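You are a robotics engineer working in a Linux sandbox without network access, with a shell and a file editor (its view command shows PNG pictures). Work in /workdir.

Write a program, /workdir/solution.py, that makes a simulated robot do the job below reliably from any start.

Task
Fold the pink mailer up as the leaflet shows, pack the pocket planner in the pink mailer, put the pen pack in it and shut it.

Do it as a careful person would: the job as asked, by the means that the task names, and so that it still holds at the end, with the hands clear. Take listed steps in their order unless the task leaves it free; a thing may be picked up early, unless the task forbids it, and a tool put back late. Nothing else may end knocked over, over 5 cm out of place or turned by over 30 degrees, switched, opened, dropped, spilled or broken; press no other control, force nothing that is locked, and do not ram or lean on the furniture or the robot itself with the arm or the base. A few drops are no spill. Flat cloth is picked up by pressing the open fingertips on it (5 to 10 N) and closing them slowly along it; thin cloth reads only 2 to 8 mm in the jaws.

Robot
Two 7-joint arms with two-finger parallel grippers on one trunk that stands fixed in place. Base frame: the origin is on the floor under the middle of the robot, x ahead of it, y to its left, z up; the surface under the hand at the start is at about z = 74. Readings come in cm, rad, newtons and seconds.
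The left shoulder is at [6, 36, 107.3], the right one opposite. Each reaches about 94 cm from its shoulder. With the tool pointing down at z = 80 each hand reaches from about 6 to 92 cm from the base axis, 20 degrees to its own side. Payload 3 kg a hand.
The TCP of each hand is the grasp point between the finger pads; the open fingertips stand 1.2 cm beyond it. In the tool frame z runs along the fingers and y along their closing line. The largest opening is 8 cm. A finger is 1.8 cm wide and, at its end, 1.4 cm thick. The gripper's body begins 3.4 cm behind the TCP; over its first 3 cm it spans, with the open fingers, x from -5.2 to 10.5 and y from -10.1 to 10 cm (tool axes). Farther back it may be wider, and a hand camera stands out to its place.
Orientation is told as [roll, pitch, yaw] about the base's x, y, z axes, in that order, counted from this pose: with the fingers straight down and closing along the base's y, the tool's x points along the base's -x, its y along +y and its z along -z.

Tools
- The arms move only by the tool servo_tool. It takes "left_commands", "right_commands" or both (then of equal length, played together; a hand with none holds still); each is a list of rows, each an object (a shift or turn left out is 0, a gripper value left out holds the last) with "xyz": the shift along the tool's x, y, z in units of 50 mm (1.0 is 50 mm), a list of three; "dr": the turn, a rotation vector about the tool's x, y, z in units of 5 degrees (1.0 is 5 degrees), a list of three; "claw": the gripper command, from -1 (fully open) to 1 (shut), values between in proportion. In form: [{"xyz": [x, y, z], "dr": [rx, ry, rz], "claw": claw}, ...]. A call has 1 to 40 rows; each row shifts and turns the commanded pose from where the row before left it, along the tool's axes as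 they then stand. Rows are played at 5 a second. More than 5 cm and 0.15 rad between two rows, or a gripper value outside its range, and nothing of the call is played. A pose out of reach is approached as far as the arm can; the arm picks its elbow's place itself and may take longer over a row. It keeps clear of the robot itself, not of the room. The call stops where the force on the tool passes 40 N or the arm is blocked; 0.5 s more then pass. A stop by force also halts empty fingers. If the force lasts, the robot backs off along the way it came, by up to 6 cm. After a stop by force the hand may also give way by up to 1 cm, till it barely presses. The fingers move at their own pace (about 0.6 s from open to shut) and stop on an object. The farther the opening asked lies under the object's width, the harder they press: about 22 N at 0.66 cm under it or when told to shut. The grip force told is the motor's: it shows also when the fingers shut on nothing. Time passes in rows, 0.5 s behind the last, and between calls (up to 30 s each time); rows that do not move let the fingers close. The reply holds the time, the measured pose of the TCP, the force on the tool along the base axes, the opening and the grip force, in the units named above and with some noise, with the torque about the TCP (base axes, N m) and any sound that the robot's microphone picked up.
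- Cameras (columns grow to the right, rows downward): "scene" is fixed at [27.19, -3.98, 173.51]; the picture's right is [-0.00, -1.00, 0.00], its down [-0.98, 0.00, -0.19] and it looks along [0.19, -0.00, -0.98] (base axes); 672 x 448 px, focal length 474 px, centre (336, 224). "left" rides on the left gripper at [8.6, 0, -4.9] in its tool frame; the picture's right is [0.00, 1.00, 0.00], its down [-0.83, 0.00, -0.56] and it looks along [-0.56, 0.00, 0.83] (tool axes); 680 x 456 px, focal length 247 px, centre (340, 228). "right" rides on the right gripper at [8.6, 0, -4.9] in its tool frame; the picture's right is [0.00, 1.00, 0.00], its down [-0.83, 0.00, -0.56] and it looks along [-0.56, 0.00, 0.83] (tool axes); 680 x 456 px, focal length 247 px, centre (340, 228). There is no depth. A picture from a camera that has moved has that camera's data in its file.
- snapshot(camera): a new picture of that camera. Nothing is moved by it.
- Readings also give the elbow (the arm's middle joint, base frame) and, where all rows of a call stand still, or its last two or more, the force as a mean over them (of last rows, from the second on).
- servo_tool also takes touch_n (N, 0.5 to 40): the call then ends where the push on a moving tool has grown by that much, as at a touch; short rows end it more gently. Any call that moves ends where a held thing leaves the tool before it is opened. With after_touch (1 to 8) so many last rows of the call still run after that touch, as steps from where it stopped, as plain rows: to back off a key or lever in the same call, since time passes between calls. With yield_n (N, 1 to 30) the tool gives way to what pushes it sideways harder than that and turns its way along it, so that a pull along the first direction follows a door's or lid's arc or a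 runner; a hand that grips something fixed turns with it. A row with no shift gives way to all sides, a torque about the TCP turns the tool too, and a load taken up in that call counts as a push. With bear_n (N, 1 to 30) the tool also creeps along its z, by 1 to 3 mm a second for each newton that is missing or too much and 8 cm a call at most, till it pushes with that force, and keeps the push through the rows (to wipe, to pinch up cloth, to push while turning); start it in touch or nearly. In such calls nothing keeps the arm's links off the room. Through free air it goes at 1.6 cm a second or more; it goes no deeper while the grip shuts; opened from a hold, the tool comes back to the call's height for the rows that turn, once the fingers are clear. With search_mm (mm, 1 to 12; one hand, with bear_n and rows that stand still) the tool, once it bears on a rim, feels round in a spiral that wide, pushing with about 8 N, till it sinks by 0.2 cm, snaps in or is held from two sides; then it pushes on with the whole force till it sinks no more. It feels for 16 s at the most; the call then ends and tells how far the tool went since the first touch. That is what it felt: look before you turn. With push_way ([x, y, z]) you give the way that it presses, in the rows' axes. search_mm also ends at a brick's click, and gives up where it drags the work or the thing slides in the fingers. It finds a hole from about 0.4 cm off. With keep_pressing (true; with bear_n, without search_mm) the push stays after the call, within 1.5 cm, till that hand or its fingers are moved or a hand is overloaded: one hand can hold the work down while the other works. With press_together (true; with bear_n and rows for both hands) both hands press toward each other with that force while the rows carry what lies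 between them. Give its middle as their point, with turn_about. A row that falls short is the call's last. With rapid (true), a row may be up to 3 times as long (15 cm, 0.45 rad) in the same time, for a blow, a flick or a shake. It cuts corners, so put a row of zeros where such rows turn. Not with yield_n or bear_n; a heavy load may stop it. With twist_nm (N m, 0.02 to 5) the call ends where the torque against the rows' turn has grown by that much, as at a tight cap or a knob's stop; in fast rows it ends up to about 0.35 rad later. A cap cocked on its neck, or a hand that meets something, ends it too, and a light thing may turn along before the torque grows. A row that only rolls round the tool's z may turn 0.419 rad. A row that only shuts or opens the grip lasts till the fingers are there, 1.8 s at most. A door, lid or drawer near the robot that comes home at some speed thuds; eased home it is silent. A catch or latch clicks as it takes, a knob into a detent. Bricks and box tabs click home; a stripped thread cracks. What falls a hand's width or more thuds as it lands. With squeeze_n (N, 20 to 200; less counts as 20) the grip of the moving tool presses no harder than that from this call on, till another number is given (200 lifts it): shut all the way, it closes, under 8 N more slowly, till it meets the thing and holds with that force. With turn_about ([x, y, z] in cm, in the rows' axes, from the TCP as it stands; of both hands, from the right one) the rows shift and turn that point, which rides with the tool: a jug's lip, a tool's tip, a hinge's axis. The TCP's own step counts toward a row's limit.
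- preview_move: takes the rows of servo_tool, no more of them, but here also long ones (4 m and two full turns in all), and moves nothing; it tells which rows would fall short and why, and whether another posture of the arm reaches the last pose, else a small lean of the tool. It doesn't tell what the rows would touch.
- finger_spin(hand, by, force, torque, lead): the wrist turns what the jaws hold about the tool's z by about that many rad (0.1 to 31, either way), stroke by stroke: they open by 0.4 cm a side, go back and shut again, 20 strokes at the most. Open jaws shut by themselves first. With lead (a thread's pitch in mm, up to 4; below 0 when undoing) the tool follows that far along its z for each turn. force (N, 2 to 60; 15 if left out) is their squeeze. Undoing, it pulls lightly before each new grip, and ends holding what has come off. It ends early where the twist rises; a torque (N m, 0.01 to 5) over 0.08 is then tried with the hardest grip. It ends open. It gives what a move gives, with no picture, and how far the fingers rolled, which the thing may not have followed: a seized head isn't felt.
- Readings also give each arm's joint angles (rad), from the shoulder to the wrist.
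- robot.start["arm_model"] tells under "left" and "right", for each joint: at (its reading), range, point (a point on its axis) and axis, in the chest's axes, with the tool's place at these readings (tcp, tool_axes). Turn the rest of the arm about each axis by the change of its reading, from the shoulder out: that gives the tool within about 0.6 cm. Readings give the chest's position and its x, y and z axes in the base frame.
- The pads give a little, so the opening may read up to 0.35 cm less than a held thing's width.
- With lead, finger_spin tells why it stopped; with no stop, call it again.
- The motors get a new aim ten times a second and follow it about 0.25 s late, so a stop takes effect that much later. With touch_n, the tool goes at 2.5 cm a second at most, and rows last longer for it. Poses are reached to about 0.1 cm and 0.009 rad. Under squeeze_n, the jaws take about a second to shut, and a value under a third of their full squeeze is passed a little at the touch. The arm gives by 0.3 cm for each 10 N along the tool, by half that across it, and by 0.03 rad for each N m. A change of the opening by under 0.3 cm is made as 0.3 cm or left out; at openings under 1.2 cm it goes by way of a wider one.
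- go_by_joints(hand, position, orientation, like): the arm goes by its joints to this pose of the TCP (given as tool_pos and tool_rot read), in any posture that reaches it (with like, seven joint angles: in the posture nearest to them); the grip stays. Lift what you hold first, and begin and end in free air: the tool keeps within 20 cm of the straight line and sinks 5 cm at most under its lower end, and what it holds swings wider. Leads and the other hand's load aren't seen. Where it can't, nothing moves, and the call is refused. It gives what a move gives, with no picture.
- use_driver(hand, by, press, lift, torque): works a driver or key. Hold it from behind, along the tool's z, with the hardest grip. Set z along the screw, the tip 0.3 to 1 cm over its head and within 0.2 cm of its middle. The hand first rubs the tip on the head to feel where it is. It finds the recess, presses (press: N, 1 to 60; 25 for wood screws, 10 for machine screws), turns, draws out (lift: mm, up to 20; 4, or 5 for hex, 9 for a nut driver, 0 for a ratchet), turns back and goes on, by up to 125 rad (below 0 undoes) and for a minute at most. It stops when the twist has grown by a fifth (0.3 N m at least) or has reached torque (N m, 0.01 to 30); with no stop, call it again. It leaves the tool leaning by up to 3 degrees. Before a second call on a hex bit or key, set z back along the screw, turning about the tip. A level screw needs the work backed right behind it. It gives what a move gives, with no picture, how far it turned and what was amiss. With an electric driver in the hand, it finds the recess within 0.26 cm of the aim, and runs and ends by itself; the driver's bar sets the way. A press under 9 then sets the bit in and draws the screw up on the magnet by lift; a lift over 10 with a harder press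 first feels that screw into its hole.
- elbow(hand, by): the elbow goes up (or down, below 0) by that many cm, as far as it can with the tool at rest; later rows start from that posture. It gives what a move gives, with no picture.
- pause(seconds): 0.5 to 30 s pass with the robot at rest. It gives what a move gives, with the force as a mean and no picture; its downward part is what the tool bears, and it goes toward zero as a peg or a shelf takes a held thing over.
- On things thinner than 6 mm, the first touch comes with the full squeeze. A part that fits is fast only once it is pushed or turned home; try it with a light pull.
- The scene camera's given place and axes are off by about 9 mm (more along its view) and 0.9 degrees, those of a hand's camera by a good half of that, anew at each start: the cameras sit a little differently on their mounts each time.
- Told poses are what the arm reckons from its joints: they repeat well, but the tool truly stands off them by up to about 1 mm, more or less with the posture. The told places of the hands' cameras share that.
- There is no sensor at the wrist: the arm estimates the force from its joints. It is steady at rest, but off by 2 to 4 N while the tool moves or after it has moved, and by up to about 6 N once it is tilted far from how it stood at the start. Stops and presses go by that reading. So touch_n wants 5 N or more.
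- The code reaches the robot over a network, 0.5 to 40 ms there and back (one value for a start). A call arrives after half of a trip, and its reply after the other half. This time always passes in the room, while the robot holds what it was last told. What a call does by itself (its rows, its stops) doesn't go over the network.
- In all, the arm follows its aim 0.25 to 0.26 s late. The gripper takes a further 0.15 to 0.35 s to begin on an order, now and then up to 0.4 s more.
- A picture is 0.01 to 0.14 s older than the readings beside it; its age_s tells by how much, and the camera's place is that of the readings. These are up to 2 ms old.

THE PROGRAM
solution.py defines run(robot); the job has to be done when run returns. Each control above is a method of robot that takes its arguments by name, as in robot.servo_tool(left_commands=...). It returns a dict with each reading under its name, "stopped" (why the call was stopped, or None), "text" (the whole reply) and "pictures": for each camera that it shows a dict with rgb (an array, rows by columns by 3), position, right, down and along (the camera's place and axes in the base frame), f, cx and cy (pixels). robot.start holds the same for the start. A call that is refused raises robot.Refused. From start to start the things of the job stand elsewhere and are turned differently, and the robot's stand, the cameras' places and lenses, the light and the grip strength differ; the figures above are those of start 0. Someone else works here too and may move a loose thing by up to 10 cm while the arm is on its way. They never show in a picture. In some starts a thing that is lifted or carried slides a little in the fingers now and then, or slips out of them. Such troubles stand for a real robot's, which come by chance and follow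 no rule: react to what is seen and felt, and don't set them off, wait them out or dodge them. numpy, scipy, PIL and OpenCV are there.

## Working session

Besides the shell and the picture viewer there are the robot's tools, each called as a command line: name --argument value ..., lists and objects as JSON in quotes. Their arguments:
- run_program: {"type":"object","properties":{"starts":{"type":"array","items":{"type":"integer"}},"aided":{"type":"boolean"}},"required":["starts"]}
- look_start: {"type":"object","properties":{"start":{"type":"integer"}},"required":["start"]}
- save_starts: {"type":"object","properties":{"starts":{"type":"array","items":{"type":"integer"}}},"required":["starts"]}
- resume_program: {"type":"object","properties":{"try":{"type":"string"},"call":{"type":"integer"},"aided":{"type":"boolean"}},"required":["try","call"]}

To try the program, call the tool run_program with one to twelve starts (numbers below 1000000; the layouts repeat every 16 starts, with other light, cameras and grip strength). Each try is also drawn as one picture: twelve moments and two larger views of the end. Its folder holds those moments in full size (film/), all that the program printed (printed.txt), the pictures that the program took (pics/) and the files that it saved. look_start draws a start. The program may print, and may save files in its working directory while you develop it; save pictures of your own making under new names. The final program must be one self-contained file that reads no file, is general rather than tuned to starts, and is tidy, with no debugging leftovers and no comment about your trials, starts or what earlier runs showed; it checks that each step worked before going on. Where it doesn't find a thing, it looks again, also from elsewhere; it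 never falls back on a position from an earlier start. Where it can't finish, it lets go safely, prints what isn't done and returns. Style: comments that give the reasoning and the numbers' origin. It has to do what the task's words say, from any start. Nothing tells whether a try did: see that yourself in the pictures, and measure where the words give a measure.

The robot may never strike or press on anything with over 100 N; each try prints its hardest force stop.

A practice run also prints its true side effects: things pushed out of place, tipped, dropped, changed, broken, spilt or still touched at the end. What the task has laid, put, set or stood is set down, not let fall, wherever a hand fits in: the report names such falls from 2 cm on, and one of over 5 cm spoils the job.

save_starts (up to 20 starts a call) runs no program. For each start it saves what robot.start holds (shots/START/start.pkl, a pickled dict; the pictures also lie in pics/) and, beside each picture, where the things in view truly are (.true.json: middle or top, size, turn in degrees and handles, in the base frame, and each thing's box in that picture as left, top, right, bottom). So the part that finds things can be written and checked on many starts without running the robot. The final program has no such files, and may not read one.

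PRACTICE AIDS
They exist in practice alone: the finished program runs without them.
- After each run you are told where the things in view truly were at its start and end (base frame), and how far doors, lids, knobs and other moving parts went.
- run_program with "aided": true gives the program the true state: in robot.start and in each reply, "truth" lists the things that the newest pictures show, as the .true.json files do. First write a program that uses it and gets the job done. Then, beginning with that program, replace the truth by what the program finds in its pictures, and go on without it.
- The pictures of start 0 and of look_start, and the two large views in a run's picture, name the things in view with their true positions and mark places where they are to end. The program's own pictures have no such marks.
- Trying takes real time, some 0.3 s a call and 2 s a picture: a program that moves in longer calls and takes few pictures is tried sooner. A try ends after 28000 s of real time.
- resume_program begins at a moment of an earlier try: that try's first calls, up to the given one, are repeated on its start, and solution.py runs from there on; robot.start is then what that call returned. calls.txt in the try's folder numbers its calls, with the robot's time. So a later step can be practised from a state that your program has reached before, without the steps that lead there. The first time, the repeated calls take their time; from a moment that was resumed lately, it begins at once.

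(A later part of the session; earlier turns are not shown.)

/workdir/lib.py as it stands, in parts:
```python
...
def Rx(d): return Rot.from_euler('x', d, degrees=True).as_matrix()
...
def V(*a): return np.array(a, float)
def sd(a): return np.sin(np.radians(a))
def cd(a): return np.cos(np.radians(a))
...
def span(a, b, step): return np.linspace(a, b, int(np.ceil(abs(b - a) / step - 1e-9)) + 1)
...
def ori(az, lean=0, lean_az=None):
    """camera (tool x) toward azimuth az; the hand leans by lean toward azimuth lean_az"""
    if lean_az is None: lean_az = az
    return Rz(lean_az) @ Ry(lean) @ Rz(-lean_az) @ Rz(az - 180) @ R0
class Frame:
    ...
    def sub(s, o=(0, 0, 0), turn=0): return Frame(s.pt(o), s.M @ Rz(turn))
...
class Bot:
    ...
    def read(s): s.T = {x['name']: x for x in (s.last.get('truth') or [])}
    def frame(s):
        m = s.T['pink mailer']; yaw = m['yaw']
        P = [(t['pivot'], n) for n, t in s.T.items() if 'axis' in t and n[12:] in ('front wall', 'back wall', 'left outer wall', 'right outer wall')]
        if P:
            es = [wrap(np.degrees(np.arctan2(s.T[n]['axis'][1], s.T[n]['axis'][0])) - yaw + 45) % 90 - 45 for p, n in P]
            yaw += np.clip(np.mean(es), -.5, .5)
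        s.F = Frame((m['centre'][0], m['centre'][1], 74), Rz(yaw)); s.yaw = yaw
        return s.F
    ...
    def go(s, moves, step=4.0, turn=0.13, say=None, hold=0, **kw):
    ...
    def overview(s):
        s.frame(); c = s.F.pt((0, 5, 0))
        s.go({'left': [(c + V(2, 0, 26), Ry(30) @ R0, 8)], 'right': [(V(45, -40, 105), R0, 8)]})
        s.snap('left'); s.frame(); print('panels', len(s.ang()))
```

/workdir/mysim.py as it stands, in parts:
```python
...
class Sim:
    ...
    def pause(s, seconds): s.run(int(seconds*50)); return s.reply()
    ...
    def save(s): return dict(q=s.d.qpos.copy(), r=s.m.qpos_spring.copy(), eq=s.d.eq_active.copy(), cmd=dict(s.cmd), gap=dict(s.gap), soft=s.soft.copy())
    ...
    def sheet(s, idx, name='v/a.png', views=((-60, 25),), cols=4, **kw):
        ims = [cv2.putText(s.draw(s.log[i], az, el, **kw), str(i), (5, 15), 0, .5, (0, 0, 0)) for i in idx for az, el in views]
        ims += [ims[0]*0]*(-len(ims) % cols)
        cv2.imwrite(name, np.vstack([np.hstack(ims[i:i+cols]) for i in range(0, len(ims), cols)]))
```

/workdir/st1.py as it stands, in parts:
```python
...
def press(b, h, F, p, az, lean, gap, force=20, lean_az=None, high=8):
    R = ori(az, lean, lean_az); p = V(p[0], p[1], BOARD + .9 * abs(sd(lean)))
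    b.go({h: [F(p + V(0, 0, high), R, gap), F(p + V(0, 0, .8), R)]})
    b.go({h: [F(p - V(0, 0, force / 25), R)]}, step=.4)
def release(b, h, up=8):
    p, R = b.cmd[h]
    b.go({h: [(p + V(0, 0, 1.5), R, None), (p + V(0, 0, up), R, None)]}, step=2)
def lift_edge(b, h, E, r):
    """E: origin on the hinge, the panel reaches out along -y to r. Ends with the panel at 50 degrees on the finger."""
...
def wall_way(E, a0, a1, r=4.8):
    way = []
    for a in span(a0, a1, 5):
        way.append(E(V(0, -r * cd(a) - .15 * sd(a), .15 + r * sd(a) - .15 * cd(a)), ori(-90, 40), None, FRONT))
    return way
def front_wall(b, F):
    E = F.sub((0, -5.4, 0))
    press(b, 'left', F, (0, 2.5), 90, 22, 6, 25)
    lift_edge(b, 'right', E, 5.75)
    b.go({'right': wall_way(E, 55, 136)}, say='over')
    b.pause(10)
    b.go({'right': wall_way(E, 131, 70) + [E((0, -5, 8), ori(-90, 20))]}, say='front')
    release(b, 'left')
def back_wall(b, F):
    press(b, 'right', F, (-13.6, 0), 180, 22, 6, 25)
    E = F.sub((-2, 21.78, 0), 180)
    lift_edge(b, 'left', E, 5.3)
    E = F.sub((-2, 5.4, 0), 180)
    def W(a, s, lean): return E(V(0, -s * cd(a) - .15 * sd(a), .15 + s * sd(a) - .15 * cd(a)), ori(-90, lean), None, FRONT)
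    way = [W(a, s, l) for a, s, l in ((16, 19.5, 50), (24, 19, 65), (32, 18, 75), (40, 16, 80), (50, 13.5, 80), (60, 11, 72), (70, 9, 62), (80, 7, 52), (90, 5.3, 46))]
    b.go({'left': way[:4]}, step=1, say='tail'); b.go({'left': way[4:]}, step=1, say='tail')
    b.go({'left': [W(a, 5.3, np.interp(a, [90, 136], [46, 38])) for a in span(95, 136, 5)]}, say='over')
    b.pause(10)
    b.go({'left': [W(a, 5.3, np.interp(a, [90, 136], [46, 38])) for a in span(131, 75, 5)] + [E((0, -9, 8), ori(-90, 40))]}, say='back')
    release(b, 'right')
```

```bash
cd /workdir && cat mysim.py && cat last.sh && ls runs
```

```text
"""Own rough stand-in (floating hands, hinged blank) for planning; calibrated from practice runs."""
import numpy as np, mujoco, cv2
from scipy.spatial.transform import Rotation as Rot
from scipy.spatial import ConvexHull
R0 = np.diag([-1., 1., -1.]); T = .29
def mir(p): return [(-x, y) for x, y in p]
def sym(p): return p + mir(p)[::-1]
ear = lambda s: [(8.48, s*5.65), (13.02, s*5.65), (13.42, s*6.05), (13.42, s*9.37), (11.02, s*10.8), (8.48, s*10.97)]
PAN = {'floor': (None, (0, 0), None, sym([(8.82, -5.4), (8.82, 5.4)]), 0),
  'front wall': ('floor', (0, -5.4), (-1, 0), sym([(8.48, -5.4), (8.48, -11.15)]), 17),
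  'back wall': ('floor', (0, 5.4), (1, 0), sym([(8.48, 5.4), (8.48, 11.3)]), 17),
  'lid': ('back wall', (0, 11.3), (1, 0), sym([(7.67, 11.3), (7.67, 21.78)]), 15.3),
  'tuck flap': ('lid', (0, 21.78), (1, 0), sym([(7.25, 21.78), (7.25, 24.9), (7, 26), (6.2, 26.8), (5.1, 27.08)]), 14.5)}
for s, n in ((1, 'right'), (-1, 'left')):
    m = (lambda p: p) if s > 0 else mir
    PAN[n + ' front ear'] = ('front wall', (s*8.48, -8.4), (0, -s), m(ear(-1)), 5.4)
    PAN[n + ' back ear'] = ('back wall', (s*8.48, 8.4), (0, -s), m(ear(1)), 5.4)
    PAN[n + ' outer wall'] = ('floor', (s*8.82, 0), (0, -s), m([(8.82, -5.49), (14.72, -5.49), (14.72, 5.49), (8.82, 5.49)]), 10.8)
    PAN[n + ' wall top'] = (n + ' outer wall', (s*14.72, 0), (0, -s), m([(14.72, -5.03), (15.39, -5.03), (15.39, 5.03), (14.72, 5.03)]), 10)
    PAN[n + ' inner wall'] = (n + ' wall top', (s*15.39, 0), (0, -s), m([(15.39, -5.03), (21.07, -4.77), (21.07, 4.77), (15.39, 5.03)]), 10)
    PAN[n + ' lid wing'] = ('lid', (s*7.67, 16.4), (0, -s), m([(7.67, 11.6), (8.8, 11.87), (9.7, 12.41), (10.6, 13.32), (12.68, 15.95), (12.68, 19.4), (7.67, 21.13)]), 9.6)
def box(x0, x1, y0, y1, h0, h1): return [(x, y, 1.23 - h) for x in (x0, x1) for y in (y0, y1) for h in (h0, h1)]
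def cyl(r, h0, h1): return [(r*np.cos(a), r*np.sin(a), 1.23 - h) for a in np.arange(12)*np.pi/6 for h in (h0, h1)]
cube = (np.array([(x, y, z) for x in (-1.4, 1.4) for y in (-1.4, 1.4) for z in (-1.4, 1.4)]) @ Rot.from_euler('y', -34, degrees=True).as_matrix().T + (9.4, 0, -6.1)).tolist()
HAND = {'body': box(-1.9, 1.9, -9.3, 9.3, 4.6, 4.7) + box(-2.1, 2.1, -10.2, 10.2, 5.6, 11) + box(-3.15, 3.15, -3, 3, 12.5, 13.8), 'box': box(-5.2, -2, -1.8, 1.8, 5.7, 9.4), 'cam': cube,
        'rod': box(8, 8.8, -.5, .5, 7.8, 8.6) + box(2.5, 3.3, -.5, .5, 10.8, 11.6), 'wrist': cyl(4.6, 13.8, 30)}
FING = {'tip': box(-.9, .9, 0, 1.4, 0, 1.9), 'mid': box(-.9, .9, .3, 1.4, 1.6, 1.9) + box(-1.05, 1.05, 1.2, 2.65, 3.15, 5)}
def s_(v): return ' '.join('%.6f' % x for x in np.ravel(v))
class Refused(Exception): pass
class Sim:
    Refused = Refused
    def __init__(s, c=(54, 8), yaw=0, ang={}, mu=.35, muf=1., k=.2, items=None, latch=True):
        s.mesh = {}; assets = []; s.k = k; s.latch = latch
        def geom(name, v, extra):
            v = np.array(v, float); s.mesh[name] = v
            assets.append(f'<mesh name="{name}" vertex="{s_(v/100)}"/>')
            return f'<geom name="{name}" type="mesh" mesh="{name}" {extra}/>'
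        def body(n):
            par, pv, ax, poly, L = PAN[n]
            v = [(x - pv[0], y - pv[1], z) for x, y in poly for z in (-T/2, T/2)]
            if par is None: x = f'<body name="{n}" pos="{c[0]/100} {c[1]/100} {.74 + T/200}" euler="0 0 {yaw}"><freejoint name="floor"/>'
            else:
                pp = PAN[par][1]; kk = k*L/17
                lim = '-30 100' if 'top' in n or 'inner' in n else '-100 178'
                x = f'<body name="{n}" pos="{(pv[0]-pp[0])/100} {(pv[1]-pp[1])/100} 0"><joint name="{n}" axis="{ax[0]} {ax[1]} 0" stiffness="{kk}" damping="{kk*.03}" armature="3e-5" range="{lim}"/>'
            return x + geom(n, v, f'density="170" friction="{mu}"') + ''.join(body(q) for q in PAN if PAN[q][0] == n) + '</body>'
        x = body('floor'); act = ''
        for h in ('left', 'right'):
            x += f'<body name="{h}" gravcomp="1"><inertial pos="0 0 0" mass="2" diaginertia=".02 .02 .02"/>' + ''.join(f'<joint name="{h}{i}" type="slide" axis="{s_(np.eye(3)[i])}" stiffness="{(4500,4500,2600)[i]}" damping="250"/>' for i in range(3))
            x += f'<joint name="{h}b" type="ball" stiffness="33" damping="2"/>' + ''.join(geom(f'{h}:{n}', v, 'friction=".5"') for n, v in HAND.items())
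            for sg in (1, -1):
                x += f'<body name="{h}f{sg}" gravcomp="1"><inertial pos="0 0 0" mass=".1" diaginertia="1e-4 1e-4 1e-4"/><joint name="{h}f{sg}" type="slide" axis="0 {sg} 0" range="0 .04" damping="150" armature=".5"/>'
                x += ''.join(geom(f'{h}:{n}{sg}', np.array(v)*(1, sg, 1), f'friction="{muf}"') for n, v in FING.items()) + '</body>'
                act += f'<position name="{h}f{sg}" joint="{h}f{sg}" kp="6600" forcerange="-22 22"/>'
            x += '</body>'
        s.items = items or {}
        for n, (p, sz, yw, ms) in s.items.items():
            x += f'<body name="{n}" pos="{s_(np.array(p)/100)}" euler="0 0 {yw}"><freejoint name="{n}"/>' + geom(n, [(a*sz[0]/2, b*sz[1]/2, d*sz[2]/2) for a in (-1, 1) for b in (-1, 1) for d in (-1, 1)], f'mass="{ms}" friction="{mu}"') + '</body>'
        eq = ''.join(f'<joint joint1="{h}f1" joint2="{h}f-1" solref=".005 1"/>' for h in ('left', 'right'))
        eq += ''.join(f'<connect name="{n}" body1="{n} inner wall" body2="floor" anchor="{sg*.059} 0 0" active="false" solref=".01 1"/>' for sg, n in ((1, 'right'), (-1, 'left')))
        ex = ''.join(f'<exclude body1="{h}f1" body2="{h}f-1"/>' for h in ('left', 'right')) + ''.join(f'<exclude body1="{n} inner wall" body2="{n} outer wall"/>' for n in ('left', 'right'))
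        xml = f'''<mujoco><option timestep=".002" integrator="implicitfast" cone="elliptic" impratio="10"><flag multiccd="enable"/></option><default><geom solref=".005 1" solimp=".97 .995 .001"/></default><asset>{"".join(assets)}</asset>
        <worldbody><geom name="table" type="plane" size="2 2 .1" pos="0 0 .74" friction="{mu}"/>{x}</worldbody><actuator>{act}</actuator><equality>{eq}</equality><contact>{ex}</contact></mujoco>'''
        s.m = m = mujoco.MjModel.from_xml_string(xml); s.d = d = mujoco.MjData(m)
        for sg, n in ((1, 'right'), (-1, 'left')): m.eq_data[m.equality(n).id, 3:6] = (sg*.0815, 0, 0)
        s.J = [n for n in PAN if n != 'floor']; s.qa = np.array([m.joint(n).qposadr[0] for n in s.J]); s.soft = np.ones(len(s.J))
        for n, a in ang.items():
            a, r = a if isinstance(a, tuple) else (a, a)
            i = m.joint(n).qposadr[0]; d.qpos[i] = np.radians(a); m.qpos_spring[i] = np.radians(r)
        s.cmd = {'left': (np.array([55., 30, 105]), R0), 'right': (np.array([55., -25, 105]), R0)}; s.gap = {'left': 8., 'right': 8.}
        s.log = []; s.touch = {}; s.fmax = 0
        for h in s.cmd: s.place(h, *s.cmd[h], 8)
        s.run(20); s.start = s.reply()
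    def place(s, h, p, R, gap):
        s.cmd[h] = (p, R); s.gap[h] = gap; s.aim(h, p, R); i = s.m.joint(h + '0').qposadr[0]
        s.d.qpos[i:i+7] = s.m.qpos_spring[i:i+7]; s.d.qpos[i+7:i+9] = gap/200; mujoco.mj_forward(s.m, s.d)
    def aim(s, h, p, R):
        i = s.m.joint(h + '0').qposadr[0]; s.m.qpos_spring[i:i+3] = p/100; s.m.qpos_spring[i+3:i+7] = Rot.from_matrix(R).as_quat(scalar_first=True)
        for sg in (1, -1): s.d.actuator(f'{h}f{sg}').ctrl = (s.gap[h] - (.7 if s.gap[h] < .05 else 0))/200
    def run(s, n):
        m, d = s.m, s.d
        for _ in range(n):
            mujoco.mj_step(m, d, 10)
            q = np.degrees(d.qpos[s.qa]); r = np.degrees(m.qpos_spring[s.qa]); e = np.maximum(15, 8 + .43*abs(q))
            s.soft += np.where(abs(q - r) > .97*e*s.soft, (.82 - s.soft)*.02/5, 0); e *= s.soft
            m.qpos_spring[s.qa] = np.radians(np.clip(r, q - e, q + e))
            if s.latch:
                for sg, nm in ((1, 'right'), (-1, 'left')):
                    b = d.body(nm + ' inner wall'); f = d.body('floor')
                    p = f.xmat.reshape(3, 3).T @ (b.xpos + b.xmat.reshape(3, 3) @ (sg*.059, 0, 0) - f.xpos)*100
                    if abs(p[0] - sg*8.15) < .25 and abs(p[2]) < .3 and not d.eq_active[m.equality(nm).id]: d.eq_active[m.equality(nm).id] = 1; print('CLICK', nm)
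            if round(d.time/.02) % 5 == 0:
                f6 = np.zeros(6)
                for i in range(d.ncon):
                    g = sorted(m.geom(x).name for x in d.contact[i].geom)
                    if ':' in g[0] + g[1] and 'tip' not in g[0] + g[1] or (':' in g[0] and ':' in g[1]):
                        mujoco.mj_contactForce(m, d, i, f6); k = g[0] + '|' + g[1]; s.touch[k] = max(s.touch.get(k, 0), round(float(f6[0]), 1))
    def force(s, h):
        i = s.m.joint(h + '0').qposadr[0]; j = s.m.joint(h + '0').dofadr[0]
        return (s.d.qpos[i:i+3] - s.m.qpos_spring[i:i+3])*(4500, 4500, 2600) + 250*s.d.qvel[j:j+3]
    def pose(s, h): b = s.d.body(h); return b.xpos*100, b.xmat.reshape(3, 3).copy()
    def reply(s, stopped=None):
        d = s.d; r = {'stopped': stopped, 'text': '', 'time_s': d.time, 'pictures': {}}
        for h in s.cmd:
            p, R = s.pose(h)
            r.update({h + '_tool_pos': list(p), h + '_tool_rot': list(Rot.from_matrix(R @ R0).as_euler('xyz')), h + '_wrist_force': list(s.force(h)), h + '_mean force': list(s.force(h)), h + '_finger_gap': float(d.joint(h + 'f1').qpos[0] + d.joint(h + 'f-1').qpos[0])*100, h + '_grip_force': abs(float(d.actuator(h + 'f1').force[0]))})
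        t = [{'name': 'pink mailer ' + n, 'now': float(np.degrees(d.qpos[a]))} for n, a in zip(s.J, s.qa)]
        for n in ['floor'] + list(s.items):
            p, R = s.pose(n); t.append({'name': 'pink mailer' if n == 'floor' else n, 'centre': list(p), 'yaw': float(np.degrees(np.arctan2(R[1, 0], R[0, 0]))), 'tilt': round(float(np.degrees(np.arccos(min(1, R[2, 2])))))})
        r['truth'] = t
        if s.touch: r['text'] = 'touch ' + str(s.touch).replace(':', ' ').replace("'", ''); s.touch = {}
        s.log.append(d.qpos.copy())
        return r
    def servo_tool(s, left_commands=None, right_commands=None, touch_n=None, **kw):
        C = {h: c for h, c in (('left', left_commands), ('right', right_commands)) if c}; f0 = {h: s.force(h) for h in C}
        for i in range(len(next(iter(C.values())))):
            st = {h: s.cmd[h] for h in C}
            n = 10 if touch_n is None else max(10, int(max(np.linalg.norm(C[h][i].get('xyz', [0]))*5 for h in C)/2.5*50))
            for j in range(1, n + 1):
                for h in C:
                    row = C[h][i]; p, R = st[h]
                    if 'claw' in row: s.gap[h] = (1 - row['claw'])*4
                    s.cmd[h] = (p + R @ np.array(row.get('xyz', [0, 0, 0]))*5*j/n, R @ Rot.from_rotvec(np.radians(row.get('dr', [0, 0, 0]))*5*j/n).as_matrix()); s.aim(h, *s.cmd[h])
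                s.run(1)
                for h in s.cmd:
                    f = np.linalg.norm(s.force(h))
                    if f > 40 or (touch_n and h in C and np.linalg.norm(s.force(h) - f0[h]) > touch_n):
                        for g in (C if f <= 40 else [h]): s.cmd[g] = s.pose(g); s.aim(g, *s.cmd[g])
                        s.run(25); return s.reply('%s force in row %d (%s)' % ('limit' if f > 40 else 'touch', i + 1, h))
        s.run(25); return s.reply()
    def pause(s, seconds): s.run(int(seconds*50)); return s.reply()
    def snapshot(s, camera): return {'pictures': {camera: {}}, 'truth': s.reply()['truth']}
    def save(s): return dict(q=s.d.qpos.copy(), r=s.m.qpos_spring.copy(), eq=s.d.eq_active.copy(), cmd=dict(s.cmd), gap=dict(s.gap), soft=s.soft.copy())
    def load(s, z):
        s.d.qpos[:] = z['q']; s.m.qpos_spring[:] = z['r']; s.d.eq_active[:] = z['eq']; s.cmd = dict(z['cmd']); s.gap = dict(z['gap']); s.soft = z['soft'].copy()
        for h in s.cmd: s.aim(h, *s.cmd[h])
        s.run(5); s.start = s.reply()
    def draw(s, q=None, az=-60, el=25, sc=9, size=(400, 300), look=(0, 2, 8), frame=None):
        d = mujoco.MjData(s.m); d.qpos[:] = s.d.qpos if q is None else q; mujoco.mj_kinematics(s.m, d)
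        f = d.body('floor'); F = f.xmat.reshape(3, 3); Y = Rot.from_euler('z', np.arctan2(F[1, 0], F[0, 0])).as_matrix(); o = f.xpos*100*(1, 1, 0) + (0, 0, 74) + Y @ look
        a, e = np.radians([az, el]); w = Y @ (np.cos(a)*np.cos(e), np.sin(a)*np.cos(e), np.sin(e)); u = Y @ (-np.sin(a), np.cos(a), 0); M = np.array([u, -np.cross(w, u), w])
        im = np.full((size[1], size[0], 3), 235, np.uint8); zb = np.full(size[::-1], -1e9); X, Yy = np.meshgrid(np.arange(size[0]), np.arange(size[1]))
        for n, v in s.mesh.items():
            b = d.body(s.m.geom(n).bodyid[0]); P = (v @ b.xmat.reshape(3, 3).T + b.xpos*100 - o) @ M.T*sc + (size[0]/2, size[1]/2, 0)
            col = np.array((230, 170, 120) if n.startswith('left:') else (130, 210, 130) if n.startswith('right:') else (60, 200, 220) if n in s.items else (170 + 5*(len(n) % 7), 120 + 9*(len(n) % 7), 245))*(.55 if 'tip' in n else 1)
            hull = ConvexHull(P)
            for tri, eq in zip(hull.simplices, hull.equations):
                if eq[2] < .02: continue
                mk = np.zeros(zb.shape, np.uint8); cv2.fillConvexPoly(mk, np.round(P[tri, :2]*8).astype(np.int32), 1, shift=3); ii = np.nonzero(mk)
                z = np.clip(-(eq[0]*X[ii] + eq[1]*Yy[ii] + eq[3])/eq[2], P[tri, 2].min(), P[tri, 2].max()); k = z > zb[ii]; ii = (ii[0][k], ii[1][k]); zb[ii] = z[k]
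                im[ii] = col*(.5 + .5*abs(eq[:3] @ (.4, -.5, .77)))
        ed = (abs(np.diff(zb, axis=0, prepend=zb[:1])) > 8) | (abs(np.diff(zb, axis=1, prepend=zb[:, :1])) > 8); im[ed] = im[ed]//2
        return im
    def sheet(s, idx, name='v/a.png', views=((-60, 25),), cols=4, **kw):
        ims = [cv2.putText(s.draw(s.log[i], az, el, **kw), str(i), (5, 15), 0, .5, (0, 0, 0)) for i in idx for az, el in views]
        ims += [ims[0]*0]*(-len(ims) % cols)
        cv2.imwrite(name, np.vstack([np.hstack(ims[i:i+cols]) for i in range(0, len(ims), cols)]))
#!/bin/bash
cd /workdir; d=$(ls -d runs/* | sort -V | tail -1); echo $d; cat $d/printed.txt
002_start0
003_start8
004_start8
005_start8
006_start8
007_start1
008_start1
009_start1
010_start1
011_start1
012_start1
013_start1
014_start1
015_start1
```

```bash
cd /workdir && ls v pics start0/pics shots/1 shots/1/pics runs/015_start1 runs/015_start1/* | head -120; cat shots/1/pics/*scene*.true.json | head -c 5000
```

```text
runs/015_start1/calls.txt
runs/015_start1/film.png
runs/015_start1/printed.txt
runs/015_start1/solution.py

pics:

runs/015_start1:
calls.txt
film
film.png
printed.txt
solution.py

runs/015_start1/film:
00_26s.png
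01_38s.png
02_53s.png
03_60s.png
04_77s.png
05_95s.png
06_133s.png
07_171s.png
08_240s.png
09_270s.png
10_331s.png
11_366s.png

shots/1:
pics
start.pkl

shots/1/pics:
000_left.json
000_left.png
000_left.true.json
000_right.json
000_right.png
000_right.true.json
000_scene.json
000_scene.png
000_scene.true.json

start0/pics:
000_left.json
000_left.png
000_right.json
000_right.png
000_scene.json
000_scene.png

v:
a.png
b.png
m0.png
m1.png
mont.py
rect.py
tab.py
{"time_s": 0.0, "things": [{"name": "pink mailer", "centre": [54.0, 7.7, 74.1], "size": [17.6, 10.8, 0.3], "yaw": 6.0, "tilt": 0, "foot_top_z": [74.0, 74.3], "box": [264, 236, 372, 306]}, {"name": "pocket planner", "centre": [54.4, -24.8, 75.2], "size": [10.0, 5.6, 1.7], "yaw": -108.0, "tilt": 0, "foot_top_z": [74.4, 76.1], "box": [380, 170, 428, 201]}, {"name": "pink mailer inside", "top": [54.0, 8.1, 74.3], "size": [13.2, 8.1], "yaw": 6.0}, {"name": "pen pack", "centre": [63.6, -28.1, 75.2], "size": [11.0, 4.2, 1.7], "yaw": -113.0, "tilt": 0, "foot_top_z": [74.4, 76.1], "box": [356, 153, 402, 178]}, {"name": "pink mailer back wall", "centre": [53.1, 16.1, 74.1], "moves": "turns", "axis": [0.99, 0.11, 0.0], "pivot": [53.4, 13.1, 74.1], "now": -0.0, "shut_open": [90.0, 0.0], "box": [246, 269, 343, 329]}, {"name": "pink mailer lid", "centre": [52.2, 24.2, 74.1], "moves": "turns", "axis": [0.99, 0.11, 0.0], "pivot": [52.8, 19.0, 74.1], "now": -0.0, "shut_open": [90.0, 0.0], "box": [210, 290, 321, 374]}, {"name": "pink mailer left back ear", "centre": [42.3, 14.7, 74.1], "handles": [[40.6, 14.1, 74.1]], "moves": "turns", "axis": [-0.11, 0.99, 0.0], "pivot": [44.7, 15.2, 74.1], "now": 0.0, "shut_open": [90.0, 0.0], "box": [326, 306, 366, 334]}, {"name": "pink mailer right back ear", "centre": [63.9, 17.1, 74.1], "handles":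 [[65.8, 16.9, 74.1]], "moves": "turns", "axis": [0.11, -0.99, 0.0], "pivot": [61.5, 17.1, 74.1], "now": 0.0, "shut_open": [90.0, 0.0], "box": [232, 261, 265, 288]}, {"name": "pink mailer left lid wing", "centre": [42.4, 23.2, 74.1], "handles": [[40.3, 24.0, 74.1]], "moves": "turns", "axis": [-0.11, 0.99, 0.0], "pivot": [44.6, 23.2, 74.1], "now": 0.0, "shut_open": [90.0, 0.0], "box": [288, 327, 332, 377]}, {"name": "pink mailer right lid wing", "centre": [62.0, 25.3, 74.1], "handles": [[63.9, 26.6, 74.1]], "moves": "turns", "axis": [0.11, -0.99, 0.0], "pivot": [59.9, 24.9, 74.1], "now": 0.0, "shut_open": [90.0, 0.0], "box": [198, 289, 248, 328]}, {"name": "pink mailer left outer wall", "centre": [42.3, 6.4, 74.1], "moves": "turns", "axis": [-0.11, 0.99, 0.0], "pivot": [45.3, 6.8, 74.1], "now": -0.0, "shut_open": [90.0, 0.0], "box": [344, 268, 401, 321]}, {"name": "pink mailer tuck flap", "centre": [51.3, 32.0, 74.1], "handles": [[51.1, 33.8, 74.1]], "moves": "turns", "axis": [0.99, 0.11, 0.0], "pivot": [51.6, 29.4, 74.1], "now": -0.0, "shut_open": [90.0, 0.0], "box": [195, 332, 283, 394]}, {"name": "pink mailer right outer wall", "centre": [65.8, 9.1, 74.1], "moves": "turns", "axis": [0.11, -0.99, 0.0], "pivot": [62.8, 8.7, 74.1], "now": -0.0, "shut_open": [90.0, 0.0], "box": [240, 226, 296, 268]}, {"name": "pink mailer left wall top", "centre": [39.0, 6.1, 74.1], "moves": "turns", "axis": [-0.11, 0.99, 0.0], "pivot": [39.4, 6.1, 74.1], "now": 0.0, "shut_open": [90.0, 0.0], "box": [375, 281, 402, 320]}, {"name": "pink mailer front wall", "centre": [54.9, -0.5, 74.1], "moves": "turns", "axis": [-0.99, -0.11, 0.0], "pivot": [54.6, 2.4, 74.1], "now": 0.0, "shut_open": [90.0, 0.0], "box": [298, 221, 385, 267]}, {"name": "pink mailer right wall top", "centre": [69.0, 9.4, 74.1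], "moves": "turns", "axis": [0.11, -0.99, 0.0], "pivot": [68.7, 9.4, 74.1], "now": 0.0, "shut_open": [90.0, 0.0], "box": [239, 226, 272, 256]}]}
```

View /workdir/start0/pics/000_scene.png

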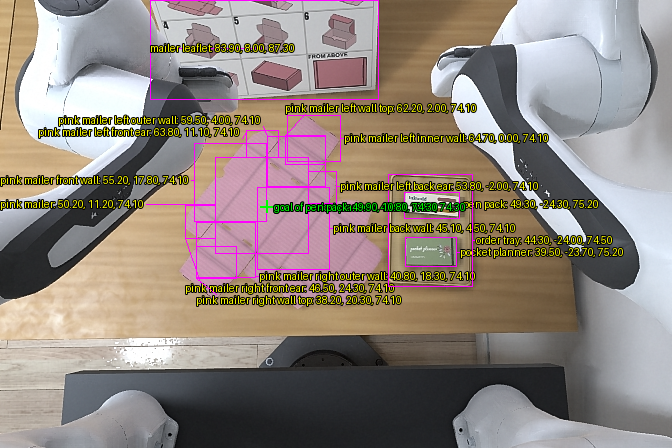

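```bash
cd /workdir && python - <<'E'
s=open('st1.py').read()
s=s[:s.index('def back_wall')]
s+='''def tuck_up(b, F):
    press(b, 'right', F, (0, 15), -90, 22, 6, 25)
    E = F.sub((0, 21.78, 0), 180)
    lift_edge(b, 'left', E, 5.3)
    b.go({'left': wall_way(E, 55, 125, 4.3)}, say='over')
    b.go({'left': wall_way(E, 120, 55, 4.3) + [E((0, -6, 8), ori(-90, 20))]}, say='tuck')
    release(b, 'right')
def tail(F, B, L, phi, gap=None, out=0, ext=0):
    P = V(0, 5.4 + 5.9 * cd(B) + (10.48 + ext) * cd(B + L), .145 + 5.9 * sd(B) + (10.48 + ext) * sd(B + L))
    return F(P + (2.3 + out) * V(0, cd(phi), sd(phi)), Rx(phi - 90) @ ori(180), gap)
def tail_way(F, keys, ext=0):
    way = []
    for a, c in zip(keys, keys[1:]):
        a, c = V(*a), V(*c)
        way += [tail(F, *(a + (c - a) * t), ext=ext) for t in span(0, 1, 6 / np.abs(c - a).max())[1:]]
    return way
def back_wall(b, F):
    press(b, 'right', F, (0, -2.3), -90, 8, 6, 25, high=12)
    b.go({'left': [tail(F, 0, 0, 68, 5, 6), tail(F, 0, 0, 68, 5)]})
    b.go({'left': [tail(F, 0, 0, 68, 0)]}, hold=3, say='pinch')
    for k in ([(0, 0, 68), (30, 5, 68)], [(30, 5, 68), (60, 8, 75)], [(60, 8, 75), (85, 8, 90)], [(85, 8, 90), (55, 0, 60)], [(55, 0, 60), (35, -10, 40)],
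              [(35, -10, 40), (45, -30, 45)], [(45, -30, 45), (70, -55, 55)], [(70, -55, 55), (100, -80, 60)], [(100, -80, 60), (134, -100, 65)]):
        b.go({'left': tail_way(F, k)}, say=str(k[1]))
    b.pause(10)
    b.go({'left': tail_way(F, [(134, -100, 65), (82, -58, 55)])}, say='relax')
    b.go({'left': [tail(F, 82, -58, 55, 5)]}, hold=2)
    b.go({'left': [tail(F, 82, -58, 55, 5, 7)]}, say='back')
    release(b, 'right', 12)
'''
open('st1.py','w').write(s)
E
cat > t1.py <<'E'
import mysim,time,pickle
exec(open('lib.py').read()); exec(open('st1.py').read())
S=mysim.Sim(yaw=0); b=Bot(S); F=b.frame()
b.go({'left':[F((0,10,15),ori(90))],'right':[F((0,-15,15),ori(-90))]})
front_wall(b,F); n=len(S.log)
b.go({'left':[F((0,30,15),ori(90))],'right':[F((0,10,15),ori(-90))]})
tuck_up(b,b.frame())
b.go({'right':[F((0,5,15),ori(-90))]}); n=len(S.log)
back_wall(b,b.frame())
pickle.dump(S.save(),open('s1.pkl','wb'))
S.sheet(range(n+3,len(S.log)-2),size=(300,260),views=((-10,15),),sc=6,look=(0,10,12),cols=5)
E
sed -i "s/'-100 178'/'-150 178'/" mysim.py; python t1.py
```

```text
in #5 L[-0.0 2.5 0.6] F[-0 0 25] R[0.0 -12.3 0.1] F[-0 -7 2] M[0.0 0.0 0.1] 0 t0 
roll #6 L[-0.0 2.5 0.6] F[-0 1 25] R[0.0 -12.2 0.6] F[-0 -7 4] M[-0.0 0.0 0.1] 0 t0 F=10
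50 #7 L[0.0 2.5 0.6] F[0 1 25] R[0.0 -9.2 3.0] F[-0 -2 -0] M[-0.0 0.0 0.1] -0 t0 F=50
over #8 L[0.0 2.5 0.6] F[0 1 25] R[0.0 -2.9 3.1] F[-0 -6 4] M[-0.0 0.1 0.1] -0 t0 F=133 lf=-9 rf=-9
front #10 L[0.0 2.5 0.6] F[0 1 25] R[0.0 -10.4 8.0] F[0 -0 0] M[-0.0 0.1 0.1] -0 t0 F=79
in #16 L[-0.1 28.2 0.1] F[0 7 2] R[-0.0 15.0 0.6] F[-0 -0 25] M[0.0 -0.0 0.1] 0 t0 F=79
roll #17 L[-0.0 28.1 0.6] F[1 7 4] R[0.0 15.0 0.6] F[0 -1 25] M[0.0 -0.0 0.2] 0 t0 F=79 T=10
50 #18 L[0.0 25.3 2.7] F[0 1 -1] R[-0.0 15.0 0.6] F[-0 -1 25] M[0.0 -0.0 0.2] 0 t0 F=79 T=50
over #19 L[0.0 20.2 3.2] F[0 3 1] R[-0.0 15.0 0.6] F[-0 -1 25] M[0.0 -0.1 0.2] 0 t0 F=79 T=123
tuck #20 L[-0.0 27.8 8.0] F[-0 0 0] R[-0.0 15.0 0.6] F[-0 -0 25] M[0.0 -0.1 0.2] 0 t0 F=79 T=69
pinch #26 L[-0.0 22.6 2.3] F[-0 -0 0] R[0.0 -2.3 0.4] F[0 0 25] M[0.0 -0.0 0.1] 0 t0 F=79 T=68
(30, 5, 68) #27 L[0.0 20.0 11.2] F[-0 1 -0] R[-0.0 -2.3 0.4] F[-0 -0 25] M[0.0 -0.0 0.1] -0 t0 F=79 B=28 L=7 T=33
(60, 8, 75) #28 L[-0.0 12.9 17.2] F[0 2 0] R[-0.0 -2.3 0.4] F[-0 0 24] M[0.0 0.0 0.1] -0 t0 F=79 B=49 L=24
  NOTE 29 touch {left body|right wrist  19.0}
(85, 8, 90) #29 L[-0.0 5.7 19.1] F[-0 17 7] R[-0.0 -2.4 0.5] F[-0 -11 27] M[-0.0 -0.0 0.1] 0 t0 F=79 B=73 L=25 T=-11
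  NOTE 30 touch {left body|right wrist  10.8}
(55, 0, 60) #30 L[-0.0 16.0 15.6] F[-0 0 1] R[-0.0 -2.3 0.4] F[-0 -2 25] M[-0.0 -0.0 0.1] 0 t0 F=79 B=41 L=22 T=-2
(35, -10, 40) #31 L[0.0 21.6 9.5] F[0 6 3] R[-0.0 -2.3 0.4] F[-0 -2 25] M[-0.0 -0.0 0.1] 0 t0 F=79 B=12 L=26 T=2
(45, -30, 45) #32 L[0.0 21.4 8.7] F[0 2 2] R[-0.0 -2.3 0.4] F[-0 -2 25] M[-0.0 -0.0 0.1] 0 t0 F=79 B=6 L=30 T=9
(70, -55, 55) #33 L[0.0 18.9 10.4] F[0 4 2] R[-0.0 -2.3 0.4] F[-0 -1 25] M[-0.0 0.0 0.1] 0 t0 F=79 B=7 L=44 T=3
(100, -80, 60) #34 L[0.0 15.4 11.6] F[0 2 2] R[-0.0 -2.3 0.4] F[-0 -1 25] M[-0.0 0.0 0.1] 0 t0 F=79 B=11 L=57 T=-8
  NOTE 35 touch {left body|tuck flap  13.1}
(134, -100, 65) #35 L[0.0 11.0 12.4] F[0 1 3] R[-0.0 -2.3 0.4] F[-0 -1 25] M[-0.0 0.0 0.1] 0 t0 F=79 B=12 L=81 T=-28
  NOTE 37 touch {left body|tuck flap  12.5}
relax #37 L[-0.0 17.1 12.0] F[-0 -3 -2] R[-0.0 -2.3 0.4] F[-0 0 25] M[-0.0 0.0 0.1] 0 t0 F=79 B=24 L=33 T=-2
back #39 L[0.0 21.1 17.9] F[0 0 0] R[-0.0 -2.3 0.4] F[-0 0 25] M[-0.0 0.0 0.1] 0 t0 F=79 B=12 L=44 T=-12
```

```bash
cd /workdir && python - <<'E'
s=open('st1.py').read()
s=s.replace("""    b.go({'left': wall_way(E, 55, 125, 4.3)}, say='over')
    b.go({'left': wall_way(E, 120, 55, 4.3)""","""    b.go({'left': wall_way(E, 55, 145, 4.3)}, say='over'); b.pause(6)
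    b.go({'left': wall_way(E, 140, 70, 4.3)""")
a=s.index("    b.go({'left': [tail(F, 0, 0, 68, 5, 6)"); c=s.index("        b.go({'left': tail_way(F, k)}")
s=s[:a]+"""    b.go({'left': [tail(F, 0, 0, 82, 5, 6), tail(F, 0, 0, 82, 5)]})
    b.go({'left': [tail(F, 0, 0, 82, 0)]}, hold=3, say='pinch')
    K = [(0, 0, 82), (2, -2, 60), (20, -28, 60), (45, -55, 60), (90, -85, 60), (134, -100, 65)]
    for k in zip(K, K[1:]):
"""+s[c:]
open('st1.py','w').write(s)
E
python t1.py | tail -14
```

```text
50 #18 L[0.0 25.3 2.7] F[0 1 -1] R[-0.0 15.0 0.6] F[-0 -1 25] M[0.0 -0.0 0.2] 0 t0 F=79 T=50
over #19 L[0.0 19.1 2.4] F[0 5 5] R[-0.0 15.0 0.6] F[-0 -1 25] M[0.0 -0.1 0.2] 0 t0 F=79 T=142
tuck #21 L[-0.0 27.8 8.0] F[-0 0 0] R[0.0 15.0 0.6] F[-0 -0 25] M[0.0 -0.1 0.2] 0 t0 F=79 T=84
pinch #27 L[-0.0 22.1 2.4] F[-0 -0 0] R[0.0 -2.3 0.4] F[0 0 25] M[0.0 -0.0 0.1] 0 t0 F=79 T=82
(2, -2, 60) #28 L[-0.0 22.9 2.3] F[-0 -0 -1] R[0.0 -2.3 0.4] F[0 -0 25] M[0.0 -0.0 0.1] 0 t0 F=79 B=3 L=-4 T=61
(20, -28, 60) #29 L[-0.0 22.6 2.7] F[-0 6 -1] R[0.0 -2.4 0.4] F[0 -2 25] M[0.0 -0.1 0.1] 0 t0 F=79 B=15 L=-21 T=66
(45, -55, 60) #30 L[-0.0 21.1 4.5] F[-0 3 -0] R[-0.0 -2.4 0.4] F[-0 -3 25] M[-0.0 -0.1 0.1] 0 t0 F=79 B=42 L=-49 T=68
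  NOTE 31 touch {left body|tuck flap  0.9}
(90, -85, 60) #31 L[-0.0 17.1 9.0] F[-1 4 1] R[-0.0 -2.4 0.4] F[-0 -4 26] M[-0.0 -0.1 0.1] 0 t0 F=79 B=77 L=-64 T=46
  NOTE 32 touch {left body|tuck flap  9.8}
(134, -100, 65) #32 L[-0.0 11.0 12.5] F[-1 4 4] R[-0.0 -2.4 0.4] F[-0 -5 26] M[-0.0 -0.2 0.1] 0 t0 F=79 B=117 L=-79 T=27
  NOTE 34 touch {left body|tuck flap  10.6}
relax #34 L[-0.0 17.1 12.0] F[-1 -2 -2] R[-0.0 -2.3 0.4] F[-0 -0 26] M[-0.0 -0.5 0.1] 0 t0 F=79 B=61 L=-27 T=21
back #36 L[0.0 21.1 17.9] F[0 0 0] R[-0.0 -2.3 0.4] F[-0 -1 24] M[-0.0 -0.5 0.1] 0 t0 F=79 B=64 L=-40 T=32
```

```bash
cd /workdir && cat > e7.py <<'E'
def run(robot):
    b = Bot(robot); b.overview(); F = b.frame()
    b.go({'left': [F((0, 10, 15), ori(90))], 'right': [F((0, -20, 15), ori(-90))]})
    front_wall(b, F)
    b.go({'left': [F((0, 30, 15), ori(90))], 'right': [F((0, 10, 15), ori(-90))]})
    tuck_up(b, b.frame())
    b.go({'right': [F((0, 5, 15), ori(-90))]})
    back_wall(b, b.frame())
E
cat lib.py st1.py e7.py > solution.py; sed -i 's/impratio="10"/impratio="10" noslip_iterations="3"/' mysim.py; python t1.py | tail -9; cat e6.py
```

```text
(20, -28, 60) #29 L[0.0 22.6 2.7] F[0 5 -1] R[-0.0 -2.4 0.4] F[-0 -2 25] M[0.0 -0.1 0.1] 0 t0 F=79 B=16 L=-21 T=66
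(45, -55, 60) #30 L[-0.0 21.1 4.5] F[-0 3 -0] R[-0.0 -2.4 0.4] F[-0 -2 23] M[-0.0 -0.1 0.1] 0 t0 F=79 B=41 L=-48 T=68
  NOTE 31 touch {left body|tuck flap  11.7}
(90, -85, 60) #31 L[-0.0 17.1 9.0] F[-1 4 1] R[-0.0 -2.4 0.4] F[-0 -4 25] M[-0.0 -0.1 0.1] 0 t0 F=79 B=78 L=-64 T=46
  NOTE 32 touch {left body|tuck flap  12.7}
(134, -100, 65) #32 L[-0.0 11.0 12.5] F[-1 4 4] R[-0.0 -2.4 0.4] F[-0 -5 26] M[-0.0 -0.1 0.1] 0 t0 F=79 B=118 L=-80 T=27
  NOTE 34 touch {left body|tuck flap  5.3}
relax #34 L[-0.0 17.1 12.1] F[-0 -1 -2] R[-0.0 -2.3 0.4] F[-0 -1 25] M[0.0 -0.0 0.1] 0 t0 F=79 B=67 L=-34 T=21
back #36 L[-0.0 21.1 17.9] F[0 0 0] R[-0.0 -2.3 0.4] F[-0 -1 26] M[0.0 0.0 0.1] 0 t0 F=79 B=65 L=-48 T=32
def run(robot):
    b = Bot(robot); b.frame()
    L = ori(90, 27, 90)
    b.cmd['left'] = b.W((0, -.5, -.1), L)[:2]
    g = 6
    C = V(-.9, 0, 0)
    def P(a, r): return V(0, -5.4 - r * cd(a) - .15 * sd(a), .15 + r * sd(a) - .15 * cd(a))
    def R(a): return ori(-90, np.interp(a, [20, 50, 130, 160], [0, 40, 40, 22]), -90)
    def A(a):
        lam = np.interp(a, [20, 50, 130, 160], [0, 40, 40, 22])
        w = at(P(a, 4.8), R(a), C)
        return (w[0] + V(0, -sd(a), -cd(a)) * 1.8 * max(0, sd(a + lam - 180)), w[1], None)
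    b.go(right=[((0, -13, 3), ori(-90), g), ((0, -13, .3), ori(-90), g)], step=1)
    b.go(right=[at(P(11, 5.7) - V(0, 0, .9), R(0), C)], step=.3)
    def E(a):   # edge lies 0.9 up the finger's face
        return at(P(a, 5.7), R(a), C + V(0, 0, -.9))
    b.go(right=[E(a) for a in range(15, 51, 5)], step=.5)
    b.go(right=[A(a) for a in range(55, 91, 5)], step=.5, say='90')
    b.go(right=[A(a) for a in range(85, 49, -5)] + [at(P(45, 5.5), R(50), C), at(P(35, 5.8), R(50), C)], step=.5, say='back')
    L = ori(90, 25, 90)
    b.go(left=[((0, -.5, 2, ), L), ((0, 3, 2), L), ((0, 3, 1), L), ((0, 3, -.2), L)], step=.5, say='hold')
    cur = 45
    for top, wait in ((135, 0), (135, 0), (135, 0), (135, 5), (135, 10), (135, 30), (135, 60), (135, 120)):
        b.go(right=[A(a) for a in range(cur, top + 1, 5)], step=.5)
        t = b.ang()['F']
        for w in [30] * (wait // 30) + [wait % 30]:
            if w: robot.pause(seconds=w)
        cur = 60
        b.go(right=[A(a) for a in range(top, cur - 1, -5)], step=.5)
        print(top, wait, t, b.ang(), b.last['time_s'])
    robot.pause(seconds=30); b.go(right=[A(cur)], say='wait')
```

run_program --starts '[1]' --aided true

```text
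start 1: the program ran to its end; ended at 104 s after 39 calls; force stops 0; side effects: none; picture: runs/016_start1/film.png
truly, at the start (base frame, cm): pink mailer middle [54.0, 7.7, 74.1], turned 6.0 degrees; pocket planner middle [54.4, -24.8, 75.2], turned -108.0 degrees; pink mailer inside top [54.0, 8.1, 74.3], turned 6.0 degrees; pen pack middle [63.6, -28.1, 75.2], turned -113.0 degrees; pink mailer back wall middle [53.1, 16.1, 74.1], turned to -0.0 degrees (shut 90.0, open 0.0); pink mailer lid middle [52.2, 24.2, 74.1], turned to -0.0 degrees (shut 90.0, open 0.0); pink mailer left back ear middle [42.3, 14.7, 74.1], turned to 0.0 degrees (shut 90.0, open 0.0); pink mailer right back ear middle [63.9, 17.1, 74.1], turned to 0.0 degrees (shut 90.0, open 0.0); pink mailer left lid wing middle [42.4, 23.2, 74.1], turned to 0.0 degrees (shut 90.0, open 0.0); pink mailer right lid wing middle [62.0, 25.3, 74.1], turned to 0.0 degrees (shut 90.0, open 0.0); pink mailer left outer wall middle [42.3, 6.4, 74.1], turned to -0.0 degrees (shut 90.0, open 0.0); pink mailer tuck flap middle [51.3, 32.0, 74.1], turned to -0.0 degrees (shut 90.0, open 0.0); pink mailer right outer wall middle [65.8, 9.1, 74.1], turned to -0.0 degrees (shut 90.0, open 0.0); pink mailer left wall top middle [39.0, 6.1, 74.1], turned to 0.0 degrees (shut 90.0, open 0.0); pink mailer front wall middle [54.9, -0.5, 74.1], turned to 0.0 degrees (shut 90.0, open 0.0); pink mailer right wall top middle [69.0, 9.4, 74.1], turned to 0.0 degrees (shut 90.0, open 0.0)
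truly, at the end (base frame, cm): pink mailer middle [54.3, 7.9, 74.2], turned 6.0 degrees; pocket planner middle [54.4, -24.8, 75.2], turned -108.0 degrees; pink mailer inside top [54.2, 8.3, 74.3], turned 6.0 degrees; pen pack middle [63.6, -28.1, 75.2], turned -113.0 degrees; pink mailer front wall middle [55.2, -0.3, 74.2], turned to 0.2 degrees (shut 90.0, open 0.0); pink mailer back wall middle [53.4, 16.2, 74.2], turned to 0.0 degrees (shut 90.0, open 0.0); pink mailer left outer wall middle [42.5, 6.7, 74.2], turned to 0.0 degrees (shut 90.0, open 0.0); pink mailer left front ear middle [44.4, -1.4, 74.2], turned to 0.0 degrees (shut 90.0, open 0.0); pink mailer right outer wall middle [66.0, 9.2, 74.2], turned to 0.0 degrees (shut 90.0, open 0.0); pink mailer right front ear middle [66.0, 0.9, 74.2], turned to 0.0 degrees (shut 90.0, open 0.0); pink mailer tuck flap middle [51.7, 32.1, 74.2], turned to 0.8 degrees (shut 90.0, open 0.0); pink mailer lid middle [52.5, 24.4, 74.2], turned to -0.0 degrees (shut 90.0, open 0.0); pink mailer left wall top middle [39.3, 6.3, 74.2], turned to -0.0 degrees (shut 90.0, open 0.0); pink mailer left back ear middle [42.6, 14.9, 74.2], turned to 0.1 degrees (shut 90.0, open 0.0); pink mailer right back ear middle [64.2, 17.3, 74.2], turned to 0.1 degrees (shut 90.0, open 0.0); pink mailer right wall top middle [69.3, 9.5, 74.2], turned to -0.0 degrees (shut 90.0, open 0.0)
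truly, parts that move: pink mailer back wall turns from 90 (shut) to 0 (open) degrees: -0 at the start, -0 to -0 on the way, 0 at the end; pink mailer lid turns from 90 (shut) to 0 (open) degrees: -0 at the start, -0 to -0 on the way, -0 at the end; pink mailer left back ear turns from 90 (shut) to 0 (open) degrees: 0 at the start, 0 to 0.1 on the way, 0.1 at the end; pink mailer right back ear turns from 90 (shut) to 0 (open) degrees: 0 at the start, 0 to 0.1 on the way, 0.1 at the end; pink mailer left lid wing turns from 90 (shut) to 0 (open) degrees: 0 at the start, 0 to 0.1 on the way, 0.1 at the end; pink mailer right lid wing turns from 90 (shut) to 0 (open) degrees: 0 at the start, 0 to 0.1 on the way, 0.1 at the end; pink mailer left outer wall turns from 90 (shut) to 0 (open) degrees: -0 at the start, -0 to -0 on the way, 0 at the end; pink mailer tuck flap turns from 90 (shut) to 0 (open) degrees: -0 at the start, -0 to 0.8 on the way, 0.8 at the end
panels 12
in #7 L[0.0 2.5 0.6] F[-6 3 25] R[0.1 -12.4 0.2] F[-2 -7 7] M[0.1 -0.0 0.1] -0 t0 
roll #8 L[0.0 2.5 0.6] F[-6 3 24] R[0.1 -12.3 0.6] F[2 -7 5] M[0.1 -0.0 0.1] -0 t0 F=8
50 #9 L[0.0 2.5 0.6] F[-5 4 24] R[0.0 -9.1 3.1] F[1 1 -2] M[0.1 0.1 0.1] -0 t0 
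over #10 L[0.1 2.5 0.6] F[-5 4 25] R[0.0 -2.7 3.0] F[1 -0 -1] M[0.1 0.1 0.1] -0 t0 
front #12 L[0.1 2.5 0.6] F[-3 2 24] R[0.0 -10.4 7.9] F[1 -0 -1] M[0.1 0.1 0.1] -0 t0 
in #18 L[-0.0 28.1 0.2] F[1 6 1] R[0.1 15.1 0.6] F[-4 -3 18] M[0.1 0.1 0.2] -0 t0 
roll #19 L[-0.0 27.9 0.7] F[1 2 2] R[0.1 15.1 0.6] F[-4 -3 19] M[0.1 0.1 0.2] -0 t0 
50 #20 L[0.0 25.1 2.8] F[-0 1 -1] R[0.1 15.1 0.6] F[-4 -4 18] M[0.1 -0.0 0.2] -0 t0 
over #21 L[0.0 19.0 2.2] F[-1 -1 -1] R[0.1 15.1 0.6] F[-4 -3 18] M[0.1 -0.0 0.2] -0 t0 
tuck #23 L[-0.0 27.7 8.1] F[-0 -1 -2] R[0.1 15.1 0.6] F[-4 -4 19] M[0.1 0.1 0.2] -0 t0 
pinch #29 L[-0.0 22.0 2.5] F[0 -1 -0] R[0.1 -2.2 0.4] F[-5 -3 20] M[0.0 0.1 0.1] -0 t0 
(2, -2, 60) #30 L[-0.0 22.8 2.4] F[-1 -1 -2] R[0.2 -2.2 0.4] F[-6 -5 21] M[0.1 0.1 0.1] -0 t0 
(20, -28, 60) #31 L[-0.0 22.5 2.8] F[0 -1 -2] R[0.2 -2.2 0.4] F[-5 -3 20] M[0.1 0.1 0.1] -0 t0 
(45, -55, 60) #32 L[0.0 21.0 4.6] F[-1 1 -1] R[0.2 -2.2 0.4] F[-6 -4 21] M[0.1 0.1 0.1] -0 t0 
(90, -85, 60) #33 L[-0.0 17.0 9.0] F[-0 -1 -1] R[0.2 -2.2 0.4] F[-5 -3 20] M[0.1 0.1 0.1] -0 t0 
(134, -100, 65) #34 L[0.0 10.9 12.4] F[-1 -2 -0] R[0.2 -2.2 0.4] F[-5 -3 20] M[0.1 0.1 0.1] -0 t0 
relax #36 L[-0.1 17.1 12.2] F[0 0 -1] R[0.2 -2.2 0.4] F[-5 -3 21] M[0.1 0.1 0.1] -0 t0 
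back #38 L[-0.1 21.1 17.9] F[-0 0 -3] R[0.2 -2.2 0.4] F[-3 -2 19] M[0.1 0.1 0.1] -0 t0
```

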